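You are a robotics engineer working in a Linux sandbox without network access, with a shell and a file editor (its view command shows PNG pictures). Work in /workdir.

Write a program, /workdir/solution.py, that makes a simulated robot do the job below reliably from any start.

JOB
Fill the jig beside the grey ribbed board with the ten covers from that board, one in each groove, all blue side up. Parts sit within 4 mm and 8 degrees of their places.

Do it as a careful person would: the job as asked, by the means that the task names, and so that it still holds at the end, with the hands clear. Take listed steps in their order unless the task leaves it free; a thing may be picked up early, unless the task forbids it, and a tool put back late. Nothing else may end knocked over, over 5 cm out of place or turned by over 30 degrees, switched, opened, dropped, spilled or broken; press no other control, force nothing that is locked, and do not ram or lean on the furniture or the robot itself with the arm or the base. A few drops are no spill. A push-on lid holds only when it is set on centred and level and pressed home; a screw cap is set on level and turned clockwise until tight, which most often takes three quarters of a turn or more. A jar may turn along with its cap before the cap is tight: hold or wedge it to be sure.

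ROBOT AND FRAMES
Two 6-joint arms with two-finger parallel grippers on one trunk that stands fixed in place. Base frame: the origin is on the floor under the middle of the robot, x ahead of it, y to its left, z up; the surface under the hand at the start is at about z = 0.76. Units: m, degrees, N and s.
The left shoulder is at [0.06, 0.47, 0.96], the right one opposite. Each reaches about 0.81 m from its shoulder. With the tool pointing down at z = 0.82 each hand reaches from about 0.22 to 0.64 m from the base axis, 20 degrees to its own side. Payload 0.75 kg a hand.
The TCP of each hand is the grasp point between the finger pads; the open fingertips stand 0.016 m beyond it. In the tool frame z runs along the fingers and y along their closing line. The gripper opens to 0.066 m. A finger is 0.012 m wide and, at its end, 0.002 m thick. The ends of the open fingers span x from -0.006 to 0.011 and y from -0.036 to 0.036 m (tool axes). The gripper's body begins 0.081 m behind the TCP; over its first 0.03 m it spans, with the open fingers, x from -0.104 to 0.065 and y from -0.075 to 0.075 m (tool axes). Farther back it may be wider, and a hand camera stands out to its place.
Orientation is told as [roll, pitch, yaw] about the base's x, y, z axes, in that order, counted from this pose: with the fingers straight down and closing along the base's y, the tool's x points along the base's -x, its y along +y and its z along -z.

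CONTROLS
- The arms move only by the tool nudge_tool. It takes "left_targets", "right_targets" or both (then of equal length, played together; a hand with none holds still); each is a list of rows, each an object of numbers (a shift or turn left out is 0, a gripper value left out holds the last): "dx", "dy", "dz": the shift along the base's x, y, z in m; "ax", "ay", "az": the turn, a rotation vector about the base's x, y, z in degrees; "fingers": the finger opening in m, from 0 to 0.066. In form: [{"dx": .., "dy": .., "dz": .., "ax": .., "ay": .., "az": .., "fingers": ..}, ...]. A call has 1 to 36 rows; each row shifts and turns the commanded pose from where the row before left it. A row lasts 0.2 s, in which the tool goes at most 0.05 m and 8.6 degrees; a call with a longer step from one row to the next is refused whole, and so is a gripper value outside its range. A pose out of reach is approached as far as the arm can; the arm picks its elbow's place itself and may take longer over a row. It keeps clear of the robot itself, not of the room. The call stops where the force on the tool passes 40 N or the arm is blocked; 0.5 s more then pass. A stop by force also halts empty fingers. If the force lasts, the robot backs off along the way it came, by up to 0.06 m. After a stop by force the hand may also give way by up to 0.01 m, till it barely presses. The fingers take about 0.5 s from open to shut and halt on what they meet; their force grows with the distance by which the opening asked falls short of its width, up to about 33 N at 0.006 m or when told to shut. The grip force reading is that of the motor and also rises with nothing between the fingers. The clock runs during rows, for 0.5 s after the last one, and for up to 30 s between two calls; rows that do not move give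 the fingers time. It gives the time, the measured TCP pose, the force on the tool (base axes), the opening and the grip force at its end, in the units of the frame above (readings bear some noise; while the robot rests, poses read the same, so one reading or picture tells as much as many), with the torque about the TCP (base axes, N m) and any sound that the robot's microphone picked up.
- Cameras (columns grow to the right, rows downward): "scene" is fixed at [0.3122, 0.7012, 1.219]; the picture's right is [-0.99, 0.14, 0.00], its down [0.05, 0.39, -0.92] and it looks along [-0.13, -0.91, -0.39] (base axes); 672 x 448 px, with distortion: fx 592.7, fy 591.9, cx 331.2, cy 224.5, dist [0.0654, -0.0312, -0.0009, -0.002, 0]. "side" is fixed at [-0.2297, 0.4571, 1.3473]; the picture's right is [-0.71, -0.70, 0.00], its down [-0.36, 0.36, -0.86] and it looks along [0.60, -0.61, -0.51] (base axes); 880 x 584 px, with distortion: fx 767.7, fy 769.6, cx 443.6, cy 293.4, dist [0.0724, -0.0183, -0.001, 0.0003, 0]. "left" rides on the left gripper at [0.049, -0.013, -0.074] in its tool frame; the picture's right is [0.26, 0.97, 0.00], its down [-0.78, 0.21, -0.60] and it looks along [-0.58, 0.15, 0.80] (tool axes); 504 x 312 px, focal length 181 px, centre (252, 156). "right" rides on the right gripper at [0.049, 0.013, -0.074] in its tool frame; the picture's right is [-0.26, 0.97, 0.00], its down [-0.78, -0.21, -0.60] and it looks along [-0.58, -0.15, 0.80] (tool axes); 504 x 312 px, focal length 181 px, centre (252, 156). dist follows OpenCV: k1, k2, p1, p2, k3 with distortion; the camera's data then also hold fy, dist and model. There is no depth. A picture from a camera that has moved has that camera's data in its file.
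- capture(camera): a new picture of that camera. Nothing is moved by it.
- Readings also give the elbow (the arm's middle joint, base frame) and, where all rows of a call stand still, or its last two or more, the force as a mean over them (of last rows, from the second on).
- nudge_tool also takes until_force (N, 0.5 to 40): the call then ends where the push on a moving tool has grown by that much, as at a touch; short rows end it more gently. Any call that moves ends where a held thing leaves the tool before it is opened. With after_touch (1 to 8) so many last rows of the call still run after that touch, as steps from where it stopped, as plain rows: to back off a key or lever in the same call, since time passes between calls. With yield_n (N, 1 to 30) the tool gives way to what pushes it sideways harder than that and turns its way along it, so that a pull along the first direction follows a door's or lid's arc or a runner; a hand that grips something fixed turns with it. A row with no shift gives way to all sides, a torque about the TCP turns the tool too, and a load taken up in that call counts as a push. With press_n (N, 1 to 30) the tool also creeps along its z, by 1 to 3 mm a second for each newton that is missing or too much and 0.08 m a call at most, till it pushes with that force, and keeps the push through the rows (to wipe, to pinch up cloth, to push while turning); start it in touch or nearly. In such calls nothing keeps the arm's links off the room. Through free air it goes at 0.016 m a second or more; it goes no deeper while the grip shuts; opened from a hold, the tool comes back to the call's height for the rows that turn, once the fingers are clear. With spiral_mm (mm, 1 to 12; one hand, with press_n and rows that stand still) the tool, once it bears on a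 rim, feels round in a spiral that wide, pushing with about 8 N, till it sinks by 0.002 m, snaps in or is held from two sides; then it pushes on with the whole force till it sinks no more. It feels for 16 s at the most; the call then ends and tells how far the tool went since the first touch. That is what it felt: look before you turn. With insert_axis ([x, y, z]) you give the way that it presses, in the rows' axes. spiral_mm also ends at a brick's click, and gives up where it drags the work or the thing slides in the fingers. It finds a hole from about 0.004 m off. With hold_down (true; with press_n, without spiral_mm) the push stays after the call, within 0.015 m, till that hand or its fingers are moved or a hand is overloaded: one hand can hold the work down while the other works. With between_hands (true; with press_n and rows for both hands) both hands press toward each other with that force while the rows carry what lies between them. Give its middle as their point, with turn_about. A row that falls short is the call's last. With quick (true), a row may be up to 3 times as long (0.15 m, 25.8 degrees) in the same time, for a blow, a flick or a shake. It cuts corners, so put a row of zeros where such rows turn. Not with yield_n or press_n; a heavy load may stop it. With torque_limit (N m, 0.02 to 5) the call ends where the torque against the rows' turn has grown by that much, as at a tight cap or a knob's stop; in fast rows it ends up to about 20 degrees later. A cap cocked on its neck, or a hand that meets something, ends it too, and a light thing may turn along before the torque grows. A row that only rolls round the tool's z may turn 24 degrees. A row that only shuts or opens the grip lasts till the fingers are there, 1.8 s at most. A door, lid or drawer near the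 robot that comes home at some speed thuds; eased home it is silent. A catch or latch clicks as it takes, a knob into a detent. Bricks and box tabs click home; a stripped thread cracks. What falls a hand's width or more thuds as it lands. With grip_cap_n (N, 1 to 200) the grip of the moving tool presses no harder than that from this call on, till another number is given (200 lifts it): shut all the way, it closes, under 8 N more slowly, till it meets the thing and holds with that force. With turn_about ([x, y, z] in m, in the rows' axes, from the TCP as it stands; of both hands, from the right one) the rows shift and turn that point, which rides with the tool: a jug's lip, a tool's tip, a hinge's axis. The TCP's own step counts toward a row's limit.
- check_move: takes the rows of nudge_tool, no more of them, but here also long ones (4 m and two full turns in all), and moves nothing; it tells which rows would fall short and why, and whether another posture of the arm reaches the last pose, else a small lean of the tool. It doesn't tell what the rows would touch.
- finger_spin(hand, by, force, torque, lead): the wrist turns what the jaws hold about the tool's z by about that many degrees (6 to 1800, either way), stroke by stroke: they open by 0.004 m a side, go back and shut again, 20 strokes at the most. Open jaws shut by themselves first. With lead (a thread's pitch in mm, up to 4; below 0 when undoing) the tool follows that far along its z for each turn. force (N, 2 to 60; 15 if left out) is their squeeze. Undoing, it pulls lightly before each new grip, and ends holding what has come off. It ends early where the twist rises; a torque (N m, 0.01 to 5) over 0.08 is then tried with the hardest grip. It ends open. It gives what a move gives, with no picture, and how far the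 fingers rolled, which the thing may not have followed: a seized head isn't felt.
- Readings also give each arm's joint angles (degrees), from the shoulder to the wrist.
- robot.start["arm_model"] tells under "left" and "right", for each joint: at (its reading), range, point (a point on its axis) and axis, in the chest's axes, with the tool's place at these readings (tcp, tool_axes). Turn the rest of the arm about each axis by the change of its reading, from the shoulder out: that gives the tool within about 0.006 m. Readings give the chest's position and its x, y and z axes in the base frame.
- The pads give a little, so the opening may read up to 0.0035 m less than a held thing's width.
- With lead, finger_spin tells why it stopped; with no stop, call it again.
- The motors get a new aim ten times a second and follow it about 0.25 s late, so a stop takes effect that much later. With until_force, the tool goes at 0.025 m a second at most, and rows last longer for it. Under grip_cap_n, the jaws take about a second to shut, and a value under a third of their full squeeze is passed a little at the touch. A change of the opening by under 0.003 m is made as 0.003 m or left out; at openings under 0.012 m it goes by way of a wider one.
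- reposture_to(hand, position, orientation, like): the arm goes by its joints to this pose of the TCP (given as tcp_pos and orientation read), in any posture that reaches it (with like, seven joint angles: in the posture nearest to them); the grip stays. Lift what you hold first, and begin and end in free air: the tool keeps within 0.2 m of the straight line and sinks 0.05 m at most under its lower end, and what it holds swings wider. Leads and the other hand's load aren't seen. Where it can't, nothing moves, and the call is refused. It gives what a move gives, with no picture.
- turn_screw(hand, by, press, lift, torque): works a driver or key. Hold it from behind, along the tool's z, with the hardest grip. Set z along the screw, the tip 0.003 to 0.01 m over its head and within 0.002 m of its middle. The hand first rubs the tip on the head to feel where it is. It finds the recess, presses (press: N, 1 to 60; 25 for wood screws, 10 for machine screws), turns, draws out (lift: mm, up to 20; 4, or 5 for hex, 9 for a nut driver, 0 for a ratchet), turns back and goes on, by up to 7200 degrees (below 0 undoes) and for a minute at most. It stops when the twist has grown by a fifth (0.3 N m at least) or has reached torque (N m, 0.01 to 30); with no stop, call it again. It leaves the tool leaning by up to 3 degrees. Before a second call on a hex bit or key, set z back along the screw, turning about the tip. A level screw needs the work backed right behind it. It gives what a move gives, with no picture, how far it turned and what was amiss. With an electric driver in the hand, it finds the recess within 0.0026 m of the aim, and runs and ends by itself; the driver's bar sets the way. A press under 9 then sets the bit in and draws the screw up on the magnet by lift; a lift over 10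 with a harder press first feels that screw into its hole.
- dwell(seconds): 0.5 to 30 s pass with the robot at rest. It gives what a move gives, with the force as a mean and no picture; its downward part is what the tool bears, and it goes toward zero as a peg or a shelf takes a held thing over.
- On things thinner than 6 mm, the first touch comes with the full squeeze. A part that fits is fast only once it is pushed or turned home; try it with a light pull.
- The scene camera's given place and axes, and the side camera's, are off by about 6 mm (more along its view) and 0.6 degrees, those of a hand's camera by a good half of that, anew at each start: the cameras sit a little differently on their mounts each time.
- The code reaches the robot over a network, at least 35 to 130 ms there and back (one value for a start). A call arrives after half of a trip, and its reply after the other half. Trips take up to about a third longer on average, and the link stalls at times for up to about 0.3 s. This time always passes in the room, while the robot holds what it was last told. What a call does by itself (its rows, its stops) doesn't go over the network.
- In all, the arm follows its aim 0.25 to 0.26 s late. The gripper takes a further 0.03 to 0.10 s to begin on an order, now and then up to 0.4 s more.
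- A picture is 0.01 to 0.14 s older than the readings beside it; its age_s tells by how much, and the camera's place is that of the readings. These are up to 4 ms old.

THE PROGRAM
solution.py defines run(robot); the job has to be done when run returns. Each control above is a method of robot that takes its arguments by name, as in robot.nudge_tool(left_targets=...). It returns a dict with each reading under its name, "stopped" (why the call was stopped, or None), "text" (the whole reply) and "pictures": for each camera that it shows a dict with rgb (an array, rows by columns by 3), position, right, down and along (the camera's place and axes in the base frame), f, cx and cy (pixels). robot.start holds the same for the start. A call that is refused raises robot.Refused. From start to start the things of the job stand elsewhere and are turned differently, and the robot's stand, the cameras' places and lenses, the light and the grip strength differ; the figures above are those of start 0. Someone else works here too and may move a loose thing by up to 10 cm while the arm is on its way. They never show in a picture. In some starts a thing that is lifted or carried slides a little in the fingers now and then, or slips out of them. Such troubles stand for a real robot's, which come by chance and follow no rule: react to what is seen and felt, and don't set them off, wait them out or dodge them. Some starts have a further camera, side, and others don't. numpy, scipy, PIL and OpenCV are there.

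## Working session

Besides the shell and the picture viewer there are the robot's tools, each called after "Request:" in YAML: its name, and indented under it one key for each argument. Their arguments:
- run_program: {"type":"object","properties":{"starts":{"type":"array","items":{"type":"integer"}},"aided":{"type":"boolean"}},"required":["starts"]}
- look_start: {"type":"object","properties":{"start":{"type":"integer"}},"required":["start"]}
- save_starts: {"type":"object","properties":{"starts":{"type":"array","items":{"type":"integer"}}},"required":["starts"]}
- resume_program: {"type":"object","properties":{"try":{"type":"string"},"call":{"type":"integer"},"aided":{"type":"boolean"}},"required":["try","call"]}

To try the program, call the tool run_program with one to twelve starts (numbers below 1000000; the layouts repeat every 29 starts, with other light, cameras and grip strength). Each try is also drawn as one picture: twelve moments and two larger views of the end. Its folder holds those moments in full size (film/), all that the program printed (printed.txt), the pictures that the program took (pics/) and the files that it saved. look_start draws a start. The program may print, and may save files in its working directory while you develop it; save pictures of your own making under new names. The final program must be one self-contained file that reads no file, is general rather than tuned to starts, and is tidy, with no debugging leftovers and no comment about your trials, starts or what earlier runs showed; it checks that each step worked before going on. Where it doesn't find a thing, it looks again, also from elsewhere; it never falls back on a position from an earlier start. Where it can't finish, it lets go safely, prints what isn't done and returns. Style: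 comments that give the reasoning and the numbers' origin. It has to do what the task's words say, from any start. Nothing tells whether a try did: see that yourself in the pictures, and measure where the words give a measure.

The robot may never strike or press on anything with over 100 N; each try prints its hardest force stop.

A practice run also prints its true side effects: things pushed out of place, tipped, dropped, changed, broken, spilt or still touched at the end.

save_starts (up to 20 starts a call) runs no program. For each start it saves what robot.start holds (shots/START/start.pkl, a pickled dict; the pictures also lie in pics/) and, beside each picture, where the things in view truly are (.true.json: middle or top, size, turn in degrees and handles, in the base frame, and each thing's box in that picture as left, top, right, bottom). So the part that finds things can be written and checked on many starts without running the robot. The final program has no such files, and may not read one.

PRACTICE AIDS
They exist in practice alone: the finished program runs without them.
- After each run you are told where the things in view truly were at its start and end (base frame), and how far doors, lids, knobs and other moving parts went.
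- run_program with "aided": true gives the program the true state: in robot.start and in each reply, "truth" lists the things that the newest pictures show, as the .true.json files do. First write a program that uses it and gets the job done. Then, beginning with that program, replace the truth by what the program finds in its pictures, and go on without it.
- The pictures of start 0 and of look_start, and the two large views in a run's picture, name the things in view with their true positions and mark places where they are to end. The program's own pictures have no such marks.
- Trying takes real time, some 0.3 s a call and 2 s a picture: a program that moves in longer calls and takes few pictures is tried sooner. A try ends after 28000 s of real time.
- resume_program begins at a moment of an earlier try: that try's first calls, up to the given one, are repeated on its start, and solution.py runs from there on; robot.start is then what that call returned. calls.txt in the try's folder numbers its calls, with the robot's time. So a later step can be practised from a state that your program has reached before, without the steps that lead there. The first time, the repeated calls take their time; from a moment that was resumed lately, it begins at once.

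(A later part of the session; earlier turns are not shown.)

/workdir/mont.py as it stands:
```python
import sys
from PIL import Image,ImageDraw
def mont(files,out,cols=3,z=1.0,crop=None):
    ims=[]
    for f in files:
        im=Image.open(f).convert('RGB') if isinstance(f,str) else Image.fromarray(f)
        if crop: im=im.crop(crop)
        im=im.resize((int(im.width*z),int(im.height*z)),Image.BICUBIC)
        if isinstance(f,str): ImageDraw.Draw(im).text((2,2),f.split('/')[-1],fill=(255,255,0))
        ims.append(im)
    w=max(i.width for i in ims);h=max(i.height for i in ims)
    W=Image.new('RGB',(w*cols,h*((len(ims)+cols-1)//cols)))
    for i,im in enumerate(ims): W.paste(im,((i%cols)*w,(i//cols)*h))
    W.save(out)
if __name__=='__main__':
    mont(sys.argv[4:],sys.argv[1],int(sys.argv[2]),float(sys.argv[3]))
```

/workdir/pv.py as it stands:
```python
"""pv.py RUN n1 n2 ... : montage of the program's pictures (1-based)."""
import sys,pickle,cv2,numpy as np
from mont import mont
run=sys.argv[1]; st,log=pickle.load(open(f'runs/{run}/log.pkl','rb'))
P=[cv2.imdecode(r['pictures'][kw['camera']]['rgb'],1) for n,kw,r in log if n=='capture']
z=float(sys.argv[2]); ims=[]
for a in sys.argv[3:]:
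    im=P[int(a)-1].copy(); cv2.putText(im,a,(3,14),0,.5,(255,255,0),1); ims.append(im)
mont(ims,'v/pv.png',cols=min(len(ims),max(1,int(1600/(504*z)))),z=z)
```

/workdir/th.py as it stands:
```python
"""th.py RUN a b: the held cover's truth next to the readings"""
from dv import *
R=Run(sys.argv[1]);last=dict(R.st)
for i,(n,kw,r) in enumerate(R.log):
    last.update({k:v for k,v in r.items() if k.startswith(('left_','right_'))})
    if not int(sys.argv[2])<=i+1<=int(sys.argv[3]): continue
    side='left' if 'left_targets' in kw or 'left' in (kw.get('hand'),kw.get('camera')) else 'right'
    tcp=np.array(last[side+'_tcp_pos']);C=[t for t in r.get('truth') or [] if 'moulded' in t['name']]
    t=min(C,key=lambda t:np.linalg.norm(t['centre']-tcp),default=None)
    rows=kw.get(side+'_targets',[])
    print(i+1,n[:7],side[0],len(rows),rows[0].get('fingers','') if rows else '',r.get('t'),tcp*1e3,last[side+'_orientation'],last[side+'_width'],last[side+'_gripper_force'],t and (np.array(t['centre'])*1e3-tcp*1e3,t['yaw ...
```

```bash
cd /workdir && for s in 4 7; do echo == $s; grep . runs/015_start$s/printed.txt | grep -E "held |Setback|choose|fill |put |turn over|shut" | cut -c1-150; done
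```

```text
== 4
[8] choose right True [288.8  35.1 776. ] -83 lean 0 effort 8
[15]   shut 0.0056 [ 0.4 -0.1 -0.7]
Setback: the fingers didn't close on a cover.
[22] choose right True [365.2  37.8 776. ] -83 lean 10 effort 21
[29]   shut 0.0118 [ 0.9  0.7 -0.2]
[31]    held [-0.2 -0.2  0.1  0.1  1.   0.4] tip in cover [ 8.4  0.2 -1.9] 33 0.97 [0.2 0.2 0.7 1.  1.8 0.4]
[31] fill right 0 0
[33]    held [-0.6 -0.2  0.2  0.   0.6  0.6] tip in cover [ 8.8  0.1 -2. ] 34 1.0 [0.2 0.2 0.7 1.  1.8 0.4]
[37]    held [-0.5 -0.1  0.5 -0.   1.4  0.5] tip in cover [ 8.7 -0.  -2.2] 33 0.97 [0.2 0.2 0.7 1.  1.8 0.4]
Setback: the right arm stopped: stopped in row 8 (right hand): the held thing left the tool; the commanded pose is now the measured one.
[68] choose left True [284.8 111.2 776.1] 96 lean 15 effort 25
[73]   shut 0.0118 [ 0.8 -0.8 -0.4]
[75]    held [-0.   0.4  0.1  0.   4.  -0.8] tip in cover [ 8.5 -0.3 -0.9] 32 0.89 [0.3 0.2 0.7 1.  2.4 0.4]
[75] fill left 2 1
[77]    held [ 0.4 -0.1  0.1  0.   1.4 -0.1] tip in cover [ 8.2 -0.1 -0.9] 34 0.97 [0.3 0.2 0.7 1.  2.1 0.4]
[80]    held [ 0.2 -0.1  0.5  0.1  1.7  0.1] tip in cover [ 8.3 -0.2 -1.2] 33 0.97 [0.3 0.2 0.7 1.  2.2 0.4]
[83] choose left True [326.1 111.3 776. ] 90 lean 15 effort 24
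[87]   shut 0.0118 [ 1.7 -1.4 -0.1]
[89]    held [-0.5  0.4  0.  -0.   1.7 -0.7] tip in cover [ 7.9 -0.3 -1.3] 29 0.85 [0.4 0.2 1.  1.  2.8 0.5]
[89] fill left 3 1
[91]    held [-0.8  0.3 -0.6 -0.   0.7 -0.9] tip in cover [ 8.2 -0.1 -0.8] 27 0.79 [0.4 0.2 0.7 1.  2.6 0.4]
[96]    held [-0.2  0.2  1.1  0.   1.2 -0.6] tip in cover [ 7.6 -0.1 -2.4] 34 1.0 [0.4 0.2 0.7 1.  2.4 0.4]
[99] choose left True [363.5 109.2 776. ] 93 lean 15 effort 25
[103]   shut 0.0118 [ 0.5 -0.7 -0.1]
[105]    held [-0.1  0.1  0.1  0.   3.6 -0.3] tip in cover [ 8.7 -0.  -1.3] 33 0.92 [0.3 0.2 0.7 1.  2.4 0.4]
[105] fill left 1 1
[107]    held [-0.2  0.1  0.2  0.1  1.7 -0.3] tip in cover [ 8.8 -0.1 -1.7] 33 0.92 [0.4 0.2 0.7 1.  2.6 0.4]
[111]    held [ 0.  -0.2 -0.6 -0.  -2.   0.1] tip in cover [ 8.5  0.2 -1.5] 34 0.94 [0.5 0.2 0.6 1.  2.7 0.4]
[114]    held [ 0.1 -0.2 -1.7 -0.1 -3.1 -0.1] tip in cover [ 8.5  0.2 -0.5] 31 0.86 [0.5 0.2 0.7 1.  2.9 0.4]
[116]    held [-0.3 -0.2 -1.4 -0.2 -4.   0.2] tip in cover [ 8.8  0.2 -1. ] 29 0.81 [0.5 0.2 0.7 1.  2.8 0.4]
[118]    held [ 0.4  0.  -0.2 -0.1 -2.6  0.2] tip in cover [ 8.1 -0.1 -2. ] 24 0.71 [0.5 0.2 0.6 1.  2.8 0.5]
[118] fill left 0 1
[121]    held [ 0.4 -0.2 -0.2 -0.   0.1  0.1] tip in cover [ 8.2  0.2 -1.5] 27 0.79 [0.4 0.2 0.7 1.  2.5 0.4]
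[123]    held [ 0.4 -0.3 -0.1  0.  -0.3  0.2] tip in cover [ 8.2  0.3 -1.7] 31 0.91 [0.4 0.2 0.7 1.  2.7 0.4]
Setback: the left arm stopped: stopped in row 35 (left hand): the held thing left the tool; the commanded pose is now the measured one.
[147] choose left True [293.3  34.1 776. ] 93 lean 15 effort 27
[153]   shut 0.0118 [ 1.  -0.2  0.2]
[155]    held [ 0.7 -0.4 -0.5  0.   3.6  0.4] tip in cover [ 7.4  0.4 -1.1] 34 0.97 [0.3 0.2 0.7 1.  2.4 0.4]
[155] fill left 1 1
[157]    held [ 0.7 -0.5  0.3  0.1  2.4  0.7] tip in cover [ 7.3  0.4 -2. ] 34 0.97 [0.3 0.2 0.7 1.  2.4 0.4]
[159]    held [ 0.9 -0.4  0.5  0.1  2.1  0.8] tip in cover [ 7.1  0.3 -2.3] 32 0.91 [0.3 0.2 0.7 1.  2.4 0.4]
[163]    held [ 1.3 -0.4  0.3  0.1  0.3  0.6] tip in cover [ 6.6  0.4 -2.2] 34 0.97 [0.4 0.2 0.7 1.  2.5 0.4]
[166]    held [ 1.2 -0.6 -1.3 -0.1 -2.5  0.1] tip in cover [ 6.7  0.6 -1. ] 30 0.86 [0.5 0.2 0.7 1.  2.7 0.4]
[168]    held [ 0.7 -0.5 -1.8 -0.1 -3.7  0.3] tip in cover [ 7.2  0.4 -0.7] 24 0.69 [0.6 0.2 0.7 1.  2.9 0.5]
[170]    held [ 0.8 -0.5 -1.5 -0.1 -3.4  0.2] tip in cover [ 7.2  0.5 -1. ] 32 0.91 [0.5 0.2 0.7 1.  2.9 0.5]
[170] fill left 0 1
Setback: the left arm stopped: stopped in row 20 (left hand): the held thing left the tool; the commanded pose is now the measured one.
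[196] choose right True [357.9 -28.7 765.1] -177 lean 0 effort 8
[204]   shut 0.0041 [ 0.2 -1.3  0.6]
Setback: the fingers didn't close on a cover.
[228] choose right True [376.6  -8.1 765. ] -177 lean 0 effort 11
[236]   shut 0.0 [ 0.4 -0.5  0. ]
Setback: the fingers didn't close on a cover.
[260] choose left True [403.3  38.  776.1] 99 lean 20 effort 29
[267]   shut 0.0118 [-0.4  0.4  0. ]
[269]    held [-1.9 -0.2 -1.2  0.  -2.   0.3] tip in cover [11.2  0.1 -1.2] 29 0.78 [0.6 0.2 0.8 1.  2.9 0.4]
[269] fill left 0 1
[271]    held [-0.6 -0.4 -0.2  0.1  0.1  0.7] tip in cover [ 9.9  0.3 -1.8] 34 0.94 [0.6 0.2 0.7 1.  2.9 0.4]
[273]    held [-1.3 -0.3 -0.8 -0.  -2.3  0.5] tip in cover [10.6  0.2 -1.7] 33 0.92 [0.6 0.2 0.8 1.  2.8 0.4]
[276]    held [-1.3 -0.7 -2.  -0.1 -1.9  0.1] tip in cover [10.6  0.7 -0.4] 31 0.82 [0.6 0.2 0.7 1.  2.9 0.4]
[278]    held [-2.  -0.3 -2.  -0.1 -4.7  0.7] tip in cover [11.3  0.2 -0.9] 27 0.73 [0.8 0.2 1.  1.  3.  0.4]
Setback: the left arm stopped: stopped in row 21 (left hand): the held thing left the tool; the commanded pose is now the measured one.
== 7
[8] choose right True [259.2  24.6 776. ] -89 lean 0 effort 6
[17]   shut 0.0117 [ 0.3  0.1 -0.1]
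[19]    held [ 0.2  0.2 -0.1 -0.  -0.5 -0.1] tip in cover [ 8.5 -0.2 -2.6] 33 0.97 [0.2 0.2 0.8 1.  1.7 0.4]
[19] fill right 9 0
[22]    held [ 0.1  0.1  0.5 -0.1  0.8 -0.2] tip in cover [ 8.7 -0.1 -3. ] 32 0.94 [0.2 0.2 0.8 1.  1.4 0.4]
[24]    held [ 0.   0.3  0.4 -0.1  1.9 -0.1] tip in cover [ 8.8 -0.3 -2.7] 32 0.94 [0.2 0.2 0.8 1.  1.6 0.4]
[27] choose right True [339.5  31.8 776.2] -86 lean 5 effort 12
[32]   shut 0.0117 [-1.   0.4  0. ]
[34]    held [-0.3  0.  -0.6  0.1 -0.9  0. ] tip in cover [10.2 -0.  -2.1] 34 0.97 [0.2 0.2 0.8 1.  1.9 0.4]
[34] fill right 8 0
[37]    held [-0.5 -0.1  0.   0.   0.5 -0. ] tip in cover [10.5  0.1 -2.5] 35 1.0 [0.2 0.2 0.8 1.  1.8 0.4]
[39]    held [-0.4  0.   0.3 -0.   1.2  0. ] tip in cover [10.4 -0.  -2.7] 35 1.0 [0.2 0.2 0.8 1.  1.7 0.4]
[42] choose right True [378.3  28.2 776. ] -85 lean 10 effort 19
[48]   shut 0.0117 [1.6 0.5 0.4]
[50]    held [ 0.6  0.1  0.2 -0.  -0.4 -0.2] tip in cover [ 6.8 -0.  -2.6] 31 1.0 [0.2 0.2 0.8 1.  2.2 0.5]
[50] fill right 7 0
[53]    held [ 0.2 -0.1  0.4 -0.  -0.6  0. ] tip in cover [ 7.1  0.1 -2.9] 33 1.0 [0.3 0.2 0.8 1.  2.1 0.4]
[57]    held [ 0.3 -0.1  0.6 -0.1  0.2 -0.2] tip in cover [ 7.   0.1 -2.9] 32 1.0 [0.2 0.2 0.9 1.  2.2 0.4]
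[60] choose left True [265.3 106.  775.8] 92 lean 15 effort 23
[67]   shut 0.0117 [ 1.1 -0.   0.1]
[69]    held [ 0.  -0.4  0.7  0.1  0.5  0.7] tip in cover [ 7.9  0.3 -1. ] 33 0.97 [0.3 0.2 0.7 1.  2.4 0.4]
[69] fill left 0 0
[72]    held [ 0.1 -0.6 -0.1  0.   3.   0.6] tip in cover [7.8 0.5 0.1] 33 0.97 [0.3 0.2 0.8 1.  2.4 0.4]
[74]    held [-0.  -0.5  0.8  0.1  0.5  0.6] tip in cover [ 7.9  0.4 -1.1] 32 0.91 [0.4 0.2 0.7 1.  2.5 0.4]
Setback: the left hand doesn't come to its place.
[87] fill left 0 0
[89]    held [ 0.  -0.4  0.7  0.1  2.6  0.3] tip in cover [ 7.9  0.4 -0.8] 33 0.97 [0.3 0.2 0.8 1.  2.4 0.4]
Setback: the left hand doesn't come to its place.
[102] fill left 0 0
[104]    held [-0.1 -0.3  1.   0.1  3.6  0.3] tip in cover [ 8.1  0.2 -0.9] 33 1.0 [0.3 0.2 0.8 1.  2.3 0.4]
[112]    held [-0.2 -0.4  1.5  0.1  4.2  0.2] tip in cover [ 8.2  0.4 -1.3] 33 1.0 [0.3 0.2 0.8 1.  2.2 0.4]
Setback: the left arm stopped: stopped in row 11 (left hand): the held thing left the tool; the commanded pose is now the measured one.
[124] choose right True [410.1   9.6 776. ] -98 lean 10 effort 18
[133]   shut 0.0117 [-1.5 -0.1  0.5]
[135]    held [ 0.6  0.1 -0.   0.   0.  -0. ] tip in cover [ 9.9 -0.1 -3. ] 34 0.97 [0.3 0.2 0.7 1.  2.2 0.4]
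[135] fill right 6 0
[138]    held [ 0.5 -0.   0.1 -0.   0.5 -0.1] tip in cover [ 9.9  0.1 -3.1] 34 1.0 [0.2 0.2 0.7 1.  2.1 0.4]
[142]    held [ 0.5  0.1  0.1 -0.   0.6 -0.2] tip in cover [ 9.9 -0.1 -3. ] 34 0.97 [0.2 0.2 0.7 1.  2.1 0.4]
[145] choose right True [303.4 104.3 776. ] -94 lean 20 effort 27
[150]   shut 0.0117 [ 1.3 -0.9 -0.5]
[152]    held [-1.3  0.6 -0.6  0.  -2.4 -1.1] tip in cover [ 9.2 -0.4 -0.7] 34 1.0 [0.6 0.2 0.8 1.  2.9 0.4]
[152] fill right 5 0
[155]    held [-0.9  0.5  0.4 -0.  -1.7 -0.9] tip in cover [ 8.8 -0.4 -1.5] 33 0.97 [0.6 0.2 0.8 1.  2.9 0.4]
[157]    held [-0.7  0.6  0.1 -0.1 -0.5 -0.9] tip in cover [ 8.7 -0.5 -1.1] 32 0.91 [0.5 0.2 0.7 1.  2.9 0.4]
[160] choose left True [343.1 107.2 776. ] 90 lean 15 effort 28
[167]   shut 0.0117 [-1.   0.4  0.7]
[169]    held [ 0.9 -0.2 -0.   0.   1.6  0.1] tip in cover [ 9.   0.2 -2.7] 36 1.0 [0.3 0.2 0.7 1.  2.4 0.4]
[169] fill left 1 0
[172]    held [ 0.4 -0.2  1.2  0.1  7.3 -0.3] tip in cover [ 9.9  0.2 -2.9] 19 0.53 [0.3 0.2 0.8 1.  2.5 0.5]
[174]    held [ 0.3 -0.4 -0.2 -0.  -4.2  0.6] tip in cover [ 9.4  0.5 -3.5] 36 0.97 [0.3 0.2 0.7 1.  2.2 0.4]
[177]    held [-0.1  0.1 -0.1  0.   1.5  0.1] tip in cover [ 9.6  0.4 -3.2] 36 1.0 [0.3 0.2 0.7 1.  2.2 0.4]
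[180] choose left True [420.4  89.3 776. ] 80 lean 15 effort 39
[185]   shut 0.0117 [ 0.3  0.2 -0.1]
[187]    held [-0.3  0.3 -0.7 -0.1 -0.5 -0.6] tip in cover [ 9.  -0.2 -1.3] 34 0.94 [0.4 0.2 0.7 1.  2.6 0.5]
[187] put left [274.7  22.8 776. ]
[189]    held [-0.4  0.4 -0.9 -0.1 -0.4 -0.6] tip in cover [ 9.2 -0.3 -1.1] 32 0.91 [0.4 0.2 1.  1.  2.7 0.4]
[189] put left [259.   18.5 776. ]
[191]    held [-0.5  0.4 -1.2 -0.1 -0.2 -0.6] tip in cover [ 9.3 -0.3 -0.7] 31 0.86 [0.4 0.2 0.9 1.  2.7 0.4]
[195] choose right True [258.2  17.8 776. ] 86 lean 0 effort 8
[207]   shut 0.0121 [-1.1 -1.8  0.6]
[209]    held [-0.5  0.3  0.1 -0.  -2.1 -0.6] tip in cover [10.4 -0.2 -3.8] 36 1.0 [0.2 0.2 0.8 1.  1.6 0.4]
[209] fill right 4 0
[211]    held [-0.6  0.3  0.4 -0.1 -0.1 -0.3] tip in cover [10.6 -0.3 -3.7] 34 0.92 [0.2 0.2 0.8 1.  1.5 0.4]
[213]    held [-0.7  0.2  0.2 -0.1 -0.7 -0.3] tip in cover [10.7 -0.2 -3.7] 37 1.0 [0.2 0.2 0.8 1.  1.5 0.4]
[216]    held [-0.8  0.4  0.7 -0.1  1.1 -0.4] tip in cover [11.  -0.3 -3.8] 35 0.97 [0.2 0.2 0.8 1.  1.5 0.4]
[219] choose left False [380.8 107.6 771. ] 87 lean 0 effort 107
[228]   shut 0.0121 [-1.2 -0.6 -0.1]
[230]    held [ 0.1 -0.  -0.3  0.  -0.5 -0.3] tip in cover [10.1  0.1 -0.9] 36 1.0 [0.2 0.2 0.7 1.  1.5 0.4]
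[230] turn over left
[233]    held [-0.  -0.4 -0.8  0.  -0.8 -0.2] tip in cover [10.3  0.4 -0.4] 29 0.81 [0.2 0.2 0.8 1.  1.6 0.4]
[245]    held [ 0.8 -0.5 -0.4  0.1  0.8  0.4] tip in cover [ 9.3  0.4 -5.9] 32 0.97 [0.2 0.2 0.9 1.  1.4 0.4]
[245] put right [257.9  22.6 776. ]
[248]    held [ 0.7 -0.1 -0.7  0.1  1.9  0.3] tip in cover [ 9.5  0.  -5.4] 30 0.88 [0.3 0.2 1.  1.  1.6 0.5]
[251] choose right True [261.9  33.5 776. ] 89 lean 0 effort 8
[255]   shut 0.0027 [-1.3 -0.2 -4.6]
[259]   shut 0.0121 [-1.9  0.7  0.6]
[261]    held [ 1.1  0.  -0.3  0.1 -0.3  0.2] tip in cover [ 9.7 -0.1 -3. ] 33 0.97 [0.2 0.2 0.8 1.  1.5 0.4]
[261] fill right 3 0
[263]    held [0.7 0.  0.  0.  0.5 0.1] tip in cover [10.2 -0.1 -3.2] 35 1.0 [0.2 0.2 0.8 1.  1.5 0.4]
[269]    held [ 0.7  0.2  0.3 -0.   1.  -0. ] tip in cover [10.2 -0.2 -3.4] 34 1.0 [0.2 0.2 0.8 1.  1.4 0.4]
[272] choose left False [301.1  30.8 771.1] 90 lean 0 effort 107
[280]   shut 0.0121 [ 2.2  0.4 -0.5]
[282]    held [-0.  -0.  -0.  -0.   0.1 -0.3] tip in cover [ 6.8  0.1 -0.7] 34 1.0 [0.2 0.2 0.8 1.  1.5 0.4]
[282] turn over left
[285]    held [-0.1 -0.3 -0.4  0.  -0.3 -0.2] tip in cover [ 6.9  0.3 -0.4] 29 0.83 [0.2 0.2 0.8 1.  1.6 0.4]
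[297]    held [ 0.5 -0.5 -0.1  0.1 -1.   0.4] tip in cover [11.2  0.4 -6.8] 32 0.94 [0.2 0.2 0.8 1.  1.5 0.4]
[297] put right [296.3  15.4 776. ]
[300]    held [ 0.5 -0.  -0.4  0.1  0.4  0.1] tip in cover [11.3 -0.  -6.2] 33 0.92 [0.2 0.2 0.8 1.  1.5 0.4]
[300] put right [300.3  31.4 776. ]
[302]    held [ 0.6  0.1 -0.3  0.1  0.7  0.3] tip in cover [11.2 -0.1 -6.2] 32 0.91 [0.2 0.2 0.9 1.  1.6 0.4]
[305] choose right True [300.2  31.7 776. ] -91 lean 0 effort 9
[311]   shut 0.0121 [ 1.1 -0.6 -0.2]
[313]    held [-0.2  0.1  0.1 -0.  -1.3  0.2] tip in cover [ 8.  -0.1 -2.8] 33 0.94 [0.2 0.2 0.8 1.  1.7 0.4]
[313] fill right 2 0
[316]    held [ 2.7  0.1 -1.9  0.2 -3.2 -0. ] tip in cover [ 5.1 -0.2 -0.9] 26 0.79 [0.3 0.2 0.9 1.  2.1 0.5]
[318]    held [-2.9 -0.1  1.7 -0.2  2.3  0. ] tip in cover [ 8.1 -0.1 -2.3] 34 0.97 [0.2 0.2 0.8 1.  1.5 0.4]
[322]    held [-0.   0.2  0.8 -0.1  0.9  0.1] tip in cover [ 8.2 -0.3 -2.9] 33 0.94 [0.2 0.2 0.8 1.  1.6 0.4]
[328] choose right False [331.  -62.2 778. ] 77 lean 0 effort 633
Setback: a cover isn't where it was.
[337] choose left False [378.9 -37.6 767.1] 173 lean 0 effort -391
[347]   shut 0.0 [ 0.8  0.5 -2.4]
[353]   shut 0.0 [-1.4 -0.5  0.1]
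Setback: the fingers didn't close on a cover.
[363] choose right False [393.3 -29.2 760.1] 167 lean 0 effort 127
[371]   shut 0.0121 [-0.3  0.2  0.7]
[373]    held [0.6 0.1 0.6 0.  0.6 0. ] tip in cover [ 8.7 -0.1 -0.9] 34 1.0 [0.2 0.2 0.8 1.  1.5 0.4]
[373] turn over right
[377]    held [ 1.2 -0.5 -1.2 -0.  -1.7  0.3] tip in cover [8.1 0.4 0.6] 32 0.94 [0.2 0.2 0.8 1.  1.7 0.4]
[389]    held [ 1.4 -0.5 -3.4 -0.1 -3.3 -0.1] tip in cover [ 9.3  0.5 -3.5] 33 0.94 [0.2 0.2 1.  1.  1.9 0.4]
[389] put left [270.8  29.9 776. ]
[392]    held [-0.4  0.2  0.9  0.   2.3 -0. ] tip in cover [ 9.9  0.3 -4.1] 32 0.89 [0.2 0.2 0.9 1.  1.6 0.4]
[392] put left [257.3  17.4 776. ]
[394]    held [-0.5  0.1  1.7 -0.   0.2 -0.2] tip in cover [ 9.7  0.4 -5.3] 33 0.94 [0.2 0.2 0.9 1.  1.7 0.4]
[397] choose right True [256.9  16.8 776. ] 86 lean 0 effort 9
[405]   shut 0.0039 [ 0.3 -0.4 -4. ]
[409]   shut 0.0117 [-0.3 -1.8 -0. ]
Setback: the right arm stopped: its fingers are empty.
[418] choose right False [395.7 -78.9 778. ] -103 lean 0 effort 633
Setback: a cover isn't where it was.
```

```bash
cd /workdir && python3 pv.py 015_start4 1.5 3 4 10 11
```

```text
(no output)
```

View /workdir/v/pv.png

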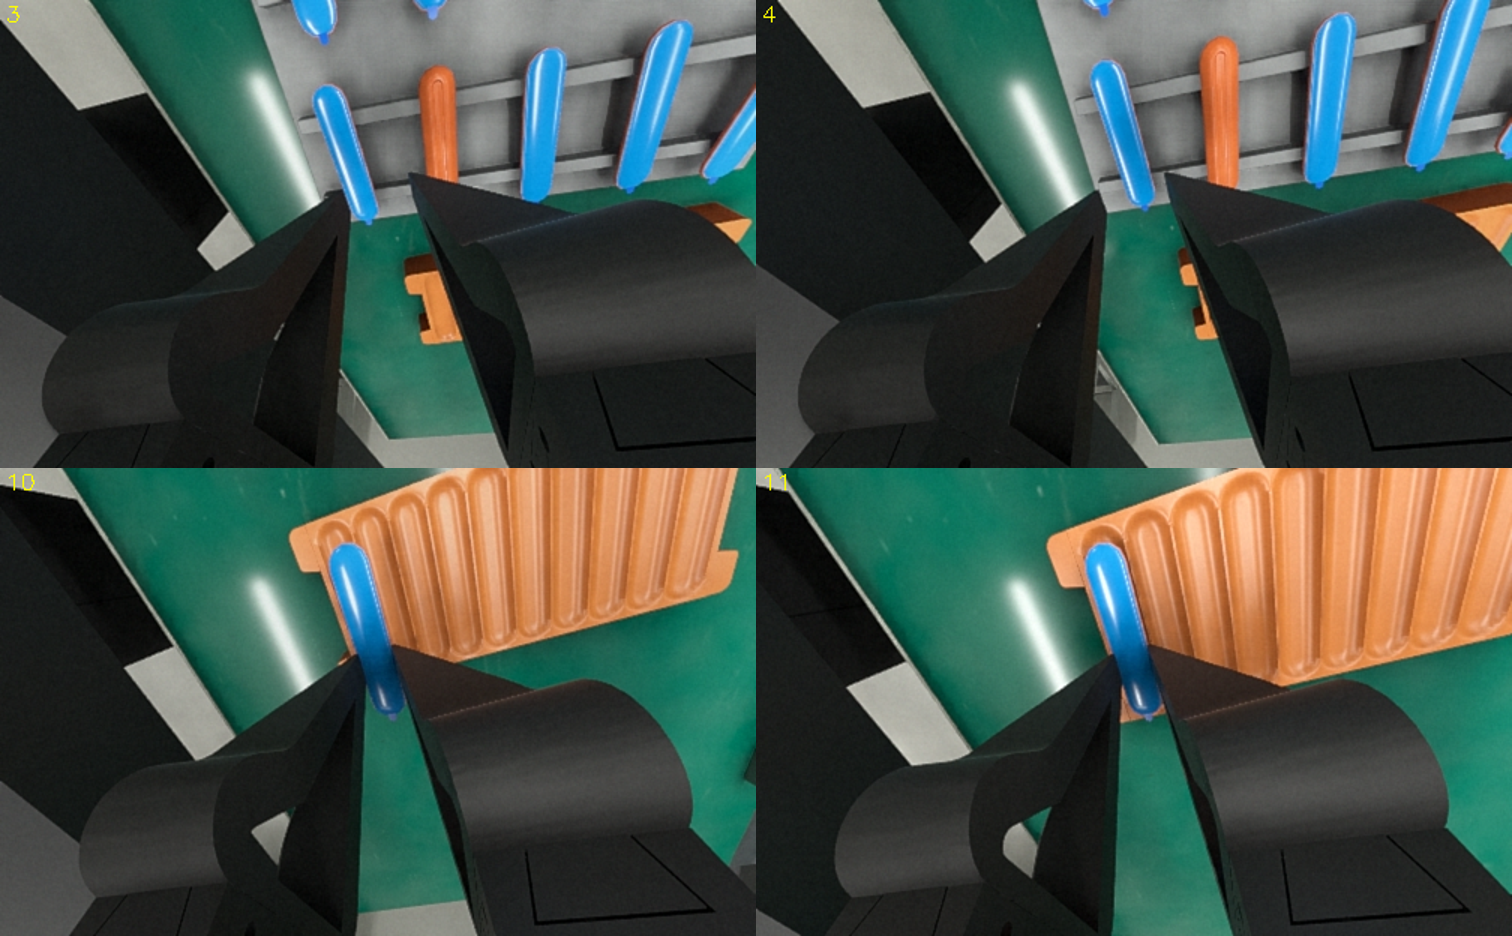

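```bash
cd /workdir && python3 th.py 015_start4 102 126 | grep -v capture | cut -c1-200; echo; python3 th.py 015_start4 152 172 | grep -v capture| cut -c1-200;echo; python3 th.py 015_start4 266 280 | grep -v capture| cut -c1-200; echo;  python3 th.py 015_start7 66 116 | grep -v capture| cut -c1-200
```

```text
102 nudge_t l 13 0.024 251.5 [365.  119.8 790.4] [4.8, 14.4, 94.5] 0.0241 0.0 (array([ -4. , -20.8, -17.4]), -93.0, 0) 
103 nudge_t l 3 0.0 252.9 [365.3 119.8 790.4] [4.7, 14.4, 94.4] 0.0118 20.8 (array([ -3.3, -20.8, -16.4]), -94.0, 4) 
104 nudge_t l 4  254.3 [364.8 120.6 812.8] [4.9, 14.1, 94.7] 0.0118 21.1 (array([ -2.8, -21.6, -16.8]), -94.0, 4) 
106 nudge_t l 24  260.0 [323.1 -56.7 822. ] [3.9, 10.4, 97.8] 0.0118 21.0 (array([ -4.1, -25.3, -17. ]), -90.0, 5) 
108 nudge_t l 13  263.6 [321.3 -56.3 798.8] [3.7, 11.5, 97.9] 0.0118 21.1 (array([-17.3, -14.7, -19.8]), -127.0, 177) 
109 nudge_t l 13  266.8 [322.9 -55.9 798.3] [3.7, 11.6, 97.8] 0.0118 21.2 (array([ -3.9, -25.1, -17.3]), -90.0, 8) 
110 nudge_t l 13  270.1 [322.9 -56.  797.6] [3.8, 11.7, 97.8] 0.0118 20.8 (array([ -3.9, -25. , -16.6]), -89.0, 9) 
112 nudge_t l 36  278.6 [ 317.7   29.2 1020.2] [-2.1, 3.2, -59.3] 0.0118 20.9 (array([ -7.7,  -0.2, -22.2]), 115.0, 21) 
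113 nudge_t l 5  280.2 [ 321.5   29.9 1006.6] [-1.8, 4.7, -59.3] 0.0118 20.9 (array([ -7.5,   0.1, -21.6]), 115.0, 19) 
115 nudge_t l 20  285.4 [ 265.6   70.4 1009.4] [-2.6, 3.9, -63.1] 0.0118 20.9 (array([ -7.6,   0.6, -22.4]), 111.0, 20) 
117 nudge_t l 20  290.5 [ 388.1   75.7 1010. ] [-2.0, 4.1, -50.3] 0.0118 20.9 (array([ -8.1,   0.3, -22. ]), 124.0, 20) 
119 nudge_t l 36  298.9 [320.3 -66.5 833.6] [4.2, 18.8, 97.5] 0.0118 20.8 (array([ -4.3, -26.5, -14.6]), -90.0, 5) 
120 nudge_t l 5  300.5 [322.6 -61.6 820.7] [4.0, 17.7, 97.1] 0.0118 21.0 (array([ -4.6, -26.4, -14.7]), -90.0, 5) 
122 nudge_t l 16  304.8 [305.6 -56.4 818. ] [4.8, 13.3, 97.5] 0.0118 21.5 (array([ -4.6, -25.6, -16. ]), -90.0, 6) 
124 nudge_t l 36  313.4 [ 315.7   26.9 1024.7] [-3.1, 2.2, -59.2] 0.0 16.8 (array([   0.3,   -2.9, -251.7]), -93.0, 180) stopped in row 35 (left hand): the held thing left the tool;
125 repostu l 0  314.3 [ 316.4   28.7 1027.2] [-2.5, 2.4, -58.7] 0.0 17.4 (array([  -0.4,   -4.7, -254.2]), -93.0, 180) 
126 nudge_t l 3 0.0155 315.7 [ 316.1   28.2 1027.3] [-2.6, 2.4, -58.4] 0.0159 0.0 (array([  -0.1,   -4.2, -254.3]), -93.0, 180) 

152 nudge_t l 13 0.024 400.4 [286.1  51.6 789.7] [3.8, 14.3, 94.0] 0.0237 0.0 (array([ -4.1, -22.6, -16.7]), -94.0, 0) 
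153 nudge_t l 3 0.0 401.9 [286.2  51.6 789.6] [3.8, 14.4, 94.0] 0.0118 20.5 (array([ -4.2, -22.6, -15.6]), -93.0, 3) 
154 nudge_t l 4  403.3 [285.2  53.3 811.6] [4.0, 14.0, 94.4] 0.0118 21.1 (array([ -4.2, -23.3, -15.6]), -92.0, 4) 
156 nudge_t l 26  409.3 [320.2 -68.8 818.6] [3.7, 9.6, 96.4] 0.0118 21.3 (array([ -4.2, -23.2, -17.6]), -90.0, 6) 
158 nudge_t l 16  413.6 [321.2 -56.8 821.4] [3.7, 11.1, 96.7] 0.0118 21.2 (array([ -4.2, -24.2, -16.4]), -90.0, 5) 
160 nudge_t l 13  417.2 [323.1 -57.3 799.3] [3.7, 11.3, 96.5] 0.0118 21.1 (array([ -4.1, -23.7, -17.3]), -90.0, 5) 
161 nudge_t l 13  420.5 [322.  -55.6 799.9] [3.8, 11.3, 96.4] 0.0118 20.4 (array([ -5. , -23.4, -16.9]), -90.0, 6) 
162 nudge_t l 13  423.9 [321.6 -57.8 797.4] [3.7, 11.3, 96.6] 0.0118 21.1 (array([ -4.6, -23.2, -17.4]), -90.0, 10) 
164 nudge_t l 36  432.4 [ 317.9   26.7 1019.7] [-2.9, 2.1, -59.6] 0.0118 20.9 (array([ -6.9,  -2.7, -22.7]), 115.0, 24) 
165 nudge_t l 5  434.1 [ 321.3   28.5 1006.5] [-2.7, 3.6, -59.7] 0.0118 20.8 (array([ -7.3,  -1.5, -22.5]), 115.0, 23) 
167 nudge_t l 20  439.2 [ 266.1   67.6 1007.2] [-2.7, 2.9, -63.1] 0.0118 20.8 (array([ -6.1,  -1.6, -22.2]), 111.0, 23) 
169 nudge_t l 20  444.3 [ 388.6   75.1 1004.7] [-2.1, 3.7, -50.2] 0.0118 20.2 (array([ -7.6,  -1.1, -21.7]), 124.0, 23) 
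171 nudge_t l 36  449.4 [344.6 -16.4 893.9] [-6.1, 10.7, 47.5] 0.0 16.4 (array([ -28.6,   40.4, -120.9]), -93.0, 180) stopped in row 20 (left hand): the held thing left the tool;
172 repostu l 0  450.2 [343.8 -16.2 893.9] [-5.9, 10.7, 47.6] 0.0 16.8 (array([ -27.8,   40.2, -120.9]), -93.0, 180) 

266 nudge_t l 13 0.024 729.5 [394.4  41.6 790.4] [4.5, 19.6, 99.6] 0.0237 0.0 (array([ -0.4, -24.6, -17.4]), -88.0, 0) 
267 nudge_t l 3 0.0 731.0 [394.4  41.2 790.4] [4.5, 19.8, 99.6] 0.0118 21.3 (array([ -1.4, -25.2, -16.4]), -87.0, 4) 
268 nudge_t l 4  732.4 [393.5  42.3 810.1] [4.8, 19.5, 99.5] 0.0118 21.0 (array([ -1.5, -25.3, -16.1]), -88.0, 4) 
270 nudge_t l 21  737.4 [302.9 -66.6 821.3] [4.3, 21.7, 97.3] 0.0118 21.0 (array([ -3.9, -28.4, -14.3]), -90.0, 5) 
272 nudge_t l 15  741.5 [305.5 -51.1 822.7] [6.0, 18.6, 97.4] 0.0118 21.2 (array([ -4.5, -27.9, -15.7]), -90.0, 6) 
274 nudge_t l 36  750.0 [ 321.4   26.4 1015.9] [-4.9, 2.5, -59.8] 0.0118 21.1 (array([ -9.4,  -0.4, -23.9]), 116.0, 21) 
275 nudge_t l 4  751.4 [ 322.8   27.5 1006.6] [-4.7, 3.6, -59.8] 0.0118 21.5 (array([ -8.8,   0.5, -23.6]), 116.0, 20) 
277 nudge_t l 20  756.6 [ 265.9   68.8 1008. ] [-4.8, 3.2, -63.3] 0.0118 20.6 (array([ -7.9,   0.2, -24. ]), 112.0, 20) 
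279 nudge_t l 21  762.1 [ 390.2   74.9 1006.1] [-3.8, 4.2, -50.5] 0.0 16.4 (array([   9.8,   20.1, -233.1]), -96.0, 180) stopped in row 21 (left hand): the held thing left the tool;
280 repostu l 0  763.0 [ 390.7   74.4 1006. ] [-3.8, 4.0, -50.4] 0.0 17.2 (array([   9.3,   20.6, -233. ]), -96.0, 180) 

66 nudge_t l 13 0.024 180.8 [262.9 112.1 791.9] [-2.2, 18.0, 89.5] 0.0242 0.0 (array([  4.1,  -6.1, -18.9]), -89.0, 0) 
67 nudge_t l 3 0.0 182.3 [263.6 111.4 792.2] [-2.3, 18.2, 89.6] 0.0117 33.0 (array([  3.4,  -6.4, -18.2]), -88.0, 2) 
68 nudge_t l 4  183.7 [263.5 110.7 815.6] [-2.2, 18.0, 89.6] 0.0117 32.8 (array([  3.5,  -5.7, -18.6]), -88.0, 2) 
70 nudge_t l 36  191.8 [329.8 -17.4 832.4] [13.9, 0.6, -131.4] 0.0117 33.3 (array([ 17.2,  19.4, -21.4]), 48.0, 19) 
71 nudge_t l 23  197.1 [349.1 -52.8 817.6] [1.7, 17.2, 166.4] 0.0117 32.7 (array([ 22.9,  10.8, -19.6]), -11.0, 2) 
73 nudge_t l 19  201.9 [342.  -85.7 818.4] [0.7, 15.8, 163.5] 0.0117 32.6 (array([ 22. ,  10.7, -19.4]), -14.0, 3) 
75 nudge_t l 13  205.7 [344.5 -79.  797.7] [1.5, 18.2, 163.5] 0.0117 32.2 (array([ 23.5,  11. , -19.7]), -14.0, 1) 
76 nudge_t l 13  208.9 [344.4 -80.3 797.7] [1.3, 18.3, 163.5] 0.0117 32.3 (array([ 23.6,  10.3, -19.7]), -14.0, 1) 
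77 nudge_t l 13  212.2 [344.9 -76.9 797.7] [1.3, 17.9, 163.5] 0.0117 32.5 (array([ 23.1,   9.9, -18.7]), -14.0, 1) 
78 nudge_t l 13  215.4 [344.1 -79.5 797.6] [1.3, 18.3, 163.8] 0.0117 32.6 (array([ 23.9,  10.5, -19.6]), -14.0, 1) 
79 nudge_t l 13  218.7 [344.4 -80.6 797.7] [1.6, 18.2, 163.7] 0.0117 33.2 (array([ 23.6,  10.6, -19.7]), -14.0, 1) 
80 nudge_t l 13  221.9 [344.4 -80.5 797.6] [1.3, 18.2, 163.5] 0.0117 32.8 (array([ 23.6,  10.5, -19.6]), -14.0, 1) 
81 nudge_t l 13  225.2 [345.9 -78.4 797.6] [1.4, 18.0, 163.9] 0.0117 32.7 (array([ 24.1,  10.4, -19.6]), -14.0, 1) 
82 nudge_t l 13  228.4 [343.  -80.2 797.4] [1.5, 18.3, 163.6] 0.0117 33.2 (array([ 24. ,  10.2, -19.4]), -14.0, 2) 
83 nudge_t l 13  231.7 [345.2 -77.8 797.5] [1.3, 18.1, 163.5] 0.0117 33.1 (array([ 23.8,  10.8, -19.5]), -14.0, 2) 
84 nudge_t l 13  234.9 [344.7 -79.5 797.6] [1.5, 18.1, 163.9] 0.0117 32.8 (array([ 23.3,  10.5, -19.6]), -14.0, 2) 
85 nudge_t l 13  238.2 [344.4 -78.1 797.5] [1.1, 18.3, 163.5] 0.0117 33.1 (array([ 23.6,  10.1, -19.5]), -14.0, 2) 
86 nudge_t l 13  241.4 [344.3 -79.7 797.7] [1.3, 18.3, 163.6] 0.0117 32.8 (array([ 23.7,  10.7, -19.7]), -14.0, 2) 
87 nudge_t l 4  242.8 [345.4 -74.6 806.2] [-0.2, 17.0, 163.1] 0.0117 33.5 (array([ 22.6,  10.6, -19.2]), -14.0, 2) 
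88 nudge_t l 15  246.5 [345.7 -71.9 802.8] [-0.4, 16.8, 163.6] 0.0117 32.9 (array([ 23.3,  10.9, -18.8]), -14.0, 2) 
90 nudge_t l 13  250.2 [344.2 -79.7 797.6] [1.7, 15.9, 163.6] 0.0117 33.2 (array([ 22.8,  10.7, -18.6]), -15.0, 4) 
91 nudge_t l 13  253.4 [343.1 -79.3 797.4] [1.6, 15.8, 163.7] 0.0117 33.0 (array([ 21.9,  10.3, -18.4]), -14.0, 4) 
92 nudge_t l 13  256.7 [344.7 -78.7 797.6] [1.6, 15.8, 163.6] 0.0117 33.5 (array([ 22.3,  10.7, -19.6]), -15.0, 4) 
93 nudge_t l 13  259.9 [344.3 -81.1 797.5] [1.6, 15.9, 163.5] 0.0117 33.5 (array([ 22.7,  11.1, -18.5]), -15.0, 4) 
94 nudge_t l 13  263.2 [343.8 -78.5 797.5] [1.4, 15.7, 163.6] 0.0117 32.7 (array([ 22.2,  10.5, -18.5]), -15.0, 4) 
95 nudge_t l 13  266.4 [344.2 -80.  797.4] [1.6, 15.9, 163.7] 0.0117 33.0 (array([ 22.8,  11. , -19.4]), -14.0, 4) 
96 nudge_t l 13  269.7 [344.1 -79.7 797.4] [1.6, 16.0, 163.7] 0.0113 33.0 (array([ 22.9,  10.7, -19.4]), -14.0, 5) 
97 nudge_t l 13  272.9 [346.  -78.5 797.5] [1.6, 16.1, 163.6] 0.0113 33.1 (array([ 23. ,  10.5, -19.5]), -15.0, 5) 
98 nudge_t l 13  276.2 [345.7 -77.4 797.3] [1.4, 15.6, 163.6] 0.0113 32.8 (array([ 22.3,  10.4, -19.3]), -15.0, 5) 
99 nudge_t l 13  279.4 [343.5 -80.6 797.7] [1.5, 15.9, 163.5] 0.0113 32.7 (array([ 22.5,  10.6, -18.7]), -15.0, 5) 
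100 nudge_t l 13  282.7 [344.1 -79.7 797.4] [1.5, 15.9, 163.5] 0.0113 33.1 (array([ 22.9,  10.7, -19.4]), -15.0, 6) 
101 nudge_t l 13  285.9 [344.4 -79.3 797.3] [1.5, 15.9, 163.5] 0.0113 33.0 (array([ 22.6,  10.3, -19.3]), -15.0, 6) 
102 nudge_t l 4  287.4 [344.2 -71.  802.8] [-0.2, 14.4, 163.4] 0.0113 33.1 (array([ 21.8,  11. , -18.8]), -14.0, 5) 
103 nudge_t l 15  291.0 [346.4 -69.4 799.3] [-0.6, 14.3, 163.4] 0.0113 33.2 (array([ 21.6,  11.4, -19.3]), -14.0, 4) 
105 nudge_t l 13  294.7 [345.5 -76.1 797.3] [2.3, 14.6, 164.0] 0.0113 33.1 (array([ 21.5,  10.1, -19.3]), -14.0, 7) 
106 nudge_t l 13  297.9 [347.7 -72.1 795.5] [1.7, 14.5, 163.8] 0.0113 33.3 (array([ 21.3,  10.1, -19.5]), -14.0, 7) 
107 nudge_t l 14  301.5 [345.7 -71.6 795.5] [1.8, 14.5, 164.1] 0.0113 32.7 (array([ 22.3,  10.6, -19.5]), -14.0, 7) 
108 nudge_t l 14  304.9 [346.  -75.3 797.3] [2.1, 14.7, 164.0] 0.0113 32.7 (array([ 22. ,  10.3, -19.3]), -14.0, 7) 
109 nudge_t l 13  308.2 [345.8 -75.1 797.2] [2.0, 14.7, 163.8] 0.0113 33.1 (array([ 22.2,  10.1, -19.2]), -15.0, 7) 
110 nudge_t l 13  311.4 [348.4 -72.6 795.5] [1.8, 14.6, 163.8] 0.0113 32.8 (array([ 21.6,  10.6, -19.5]), -14.0, 7) 
111 nudge_t l 14  314.9 [346.9 -72.3 795.4] [1.8, 14.5, 163.8] 0.0113 32.8 (array([ 22.1,  10.3, -19.4]), -14.0, 7) 
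113 nudge_t l 13  318.6 [347.  -70.9 795.7] [1.9, 13.9, 163.8] 0.0113 33.6 (array([ 21. ,   9.9, -19.7]), -15.0, 7) 
114 nudge_t l 14  321.8 [347.3 -71.8 797.6] [2.5, 14.1, 163.9] 0.0 23.7 (array([ 25.7,  12.8, -20.6]), -12.0, 20) stopped in row 11 (left hand): the held thing left the tool;
115 repostu l 0  322.6 [347.3 -72.2 797.5] [2.6, 14.1, 163.9] 0.0 24.8 (array([ 25.7,  13.2, -20.5]), -12.0, 20) 
116 nudge_t l 3 0.0155 324.1 [344.8 -72.5 798.6] [2.4, 14.0, 163.9] 0.016 0.0 (array([ 27.2,  11.5, -22.6]), -14.0, 0) 
```

```bash
cd /workdir && grep . runs/015_start7/printed.txt | awk -F'[][]' '$2>=60 && $2<=90' | cut -c1-170
```

```text
[60]   picture 18 right
[60]    level 145 0.93 turn [-0.1  0.1] rise -0.0 tilt [-0.1 -0.4] lift -0.6 doubt [0.3 0.2]
[60]   jig [ 350.1 -122.2  776. ] 166.4
[60]     seat 7 [0.5 0.1 0.  0.  0.  0.4] 50 0.98
[60] choose left True [265.3 106.  775.8] 92 lean 15 effort 23
[62]      band left [-1.4  1.6 -4.5 -2.9  1.1 -2.2] [-0.9 11.6  3.3  0.7 -0.1 -0.5]
[63]   picture 19 left
[63]    level 43 0.56 turn [-0.1 -0. ] rise -0.0 tilt [2.7 2.5] lift -1.2 doubt [2.1 0.9]
[63]   board [316.   56.2 771. ] 86.5
[63]     cover True [264.2  95.7 777.2] 90 58 1.0
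[63]   away [ 3.3  9.  -2.1  0.4 -0.7  1.6]
[64]      band left [-0.4 -2.1  4.6  1.4 -1.5 -3.6] [-1.9 12.7  0.1 -1.3  0.6 -2. ]
[64]    settle 0 [-2.1  1.1 -0.2]
[65]      band left [ 2.2 -3.3  1.2 -2.5  3.1  4.5] [-2.  11.9  2.  -0.7  0.  -3.5]
[65]    settle 1 [ 0.3  2.  -1.5]
[66]      band left [ 0.9  0.5 -0.7 -0.4  1.3  2.4] [-1.1 10.6  2.4 -1.7  1.3 -1.6]
[66]    settle 2 [0.3 0.7 0.2]
[67]   shut 0.0117 [ 1.1 -0.   0.1]
[69]   picture 20 left
[69]    held [ 0.  -0.4  0.7  0.1  0.5  0.7] tip in cover [ 7.9  0.3 -1. ] 33 0.97 [0.3 0.2 0.7 1.  2.4 0.4]
[69] fill left 0 0
[71]      band left [ 0.2  3.9 -0.7  2.9  2.1  0.2] [-0.8 10.8  2.2 -1.9  1.8 -0.7]
[72]   picture 21 left
[72]    held [ 0.1 -0.6 -0.1  0.   3.   0.6] tip in cover [7.8 0.5 0.1] 33 0.97 [0.3 0.2 0.8 1.  2.4 0.4]
[72]    level 82 0.48 turn [-1.1  0.6] rise 3.1 tilt [1.6 3.2] lift 1.9 doubt [1.5 0.4]
[72]   jig [ 337.8 -153.3  776. ] 163.8
[72]   miss [  1.7 -33.8  24.4   0.9   1.6   2.7] fall 2.8
[73]      band left [ 0.1  0.2  0.4 -0.6 -1.8  1.1] [-0.6 13.5  1.7  0.1  3.2 -0.6]
[74]   picture 22 left
[74]    held [-0.  -0.5  0.8  0.1  0.5  0.6] tip in cover [ 7.9  0.4 -1.1] 32 0.91 [0.4 0.2 0.7 1.  2.5 0.4]
[74]    level 87 0.51 turn [ 0.5 -0.3] rise -1.4 tilt [2.  2.8] lift 0.5 doubt [0.9 0.4]
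[74]   jig [ 341.3 -146.4  776. ] 163.9
[74]   miss [ 1.1  8.  22.8 -0.4 -2.2 -0. ] fall 4.3
[75]      band left [ 0.  -4.8  4.8  0.6 -5.  -1.5] [-0.5 13.7  2.  -0.3  2.   0.2]
[75]    settle 0 [ 0.9  1.  -2.6]
[76]      band left [ 1.4 -0.4 -3.8 -1.4  0.3 -0.4] [-0.5 11.7  3.9 -0.  -0.  -0.4]
[76]    settle 1 [ 1.2  2.3 -2.5]
[77]      band left [-1.3 -6.   6.4  1.9 -1.8 -3.4] [ 0.  11.6  2.4 -0.6  0.1 -0.5]
[77]    settle 2 [ 0.7 -1.1 -2.7]
[78]      band left [ 1.4 -1.4 -1.7 -1.5  0.4  2.7] [-0.5  9.2  5.   0.2 -0.6 -1.9]
[78]    settle 3 [ 0.7  1.6 -2.5]
[79]      band left [ 0.6 -0.4 -4.2  1.7 -0.2 -1.2] [ 0.1  8.6  4.3 -0.5 -0.4 -0.8]
[79]    settle 4 [ 1.2  2.5 -2.6]
[80]      band left [ 1.3  1.3 -7.2 -0.4  3.  -1.4] [ 0.3  8.4  2.6  0.2 -0.5 -1.3]
[80]    settle 5 [ 1.2  2.5 -2.4]
[81]      band left [-1.4 -1.2 -2.8  1.7  2.1 -0.4] [ 0.9  8.9 -0.2  0.1  0.7 -1.9]
[81]    settle 6 [ 2.  -0.  -2.2]
[82]      band left [ 2.2 -2.6  1.1 -0.6 -2.8  1.6] [ 0.3  8.4 -1.4  0.7  1.5 -2. ]
[82]    settle 7 [-0.2  2.7 -2.6]
[83]      band left [-0.8 -4.4  4.   0.5 -2.  -2.4] [ 1.2  7.4 -0.9  0.5  0.4 -1.4]
[83]    settle 8 [ 1.1 -0.3 -2.4]
[84]      band left [ 0.1 -1.5 -2.   1.5  0.1  0.7] [ 0.9  5.6  0.7  0.7 -0.4 -2.4]
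[84]    settle 9 [ 1.1  1.4 -2.4]
[85]      band left [ 0.8 -4.   3.3 -2.5 -0.9  0.5] [ 0.9  5.  -0.1  1.3 -0.4 -2.1]
[85]    settle 10 [ 0.6  0.1 -2.6]
[86]      band left [ 1.3 -1.8 -1.  -1.5 -0.7  0.7] [ 1.3  3.5  1.2  0.3 -0.7 -1.9]
[86]    settle 11 [ 0.9  1.7 -2.6]
[87] fill left 0 0
[88]      band left [-3.2 15.9  0.  -0.   2.5  0.1] [ 1.8  2.7  0.8 -0.3 -1.  -1.6]
[89]   picture 23 left
[89]    held [ 0.  -0.4  0.7  0.1  2.6  0.3] tip in cover [ 7.9  0.4 -0.8] 33 0.97 [0.3 0.2 0.8 1.  2.4 0.4]
[89]    level 84 0.58 turn [ 0.2 -0.2] rise -0.2 tilt [2.2 2.7] lift 0.3 doubt [0.8 0.3]
[89]   jig [ 340.2 -146.5  776. ] 163.6
[89]   miss [ 0.2 -7.1  7.8 -1.7  1.1  0.3] fall 3.8
[90]      band left [ 0.4 -2.6  1.1  0.9 -2.9 -0.8] [-0.5  9.7  0.8 -0.3  0.7 -1.5]
[90]    settle 0 [ 0.7  1.6 -2.2]
```

```bash
cd /workdir && python3 pv.py 015_start7 1.5 19 21 22 23
```

```text
(no output)
```

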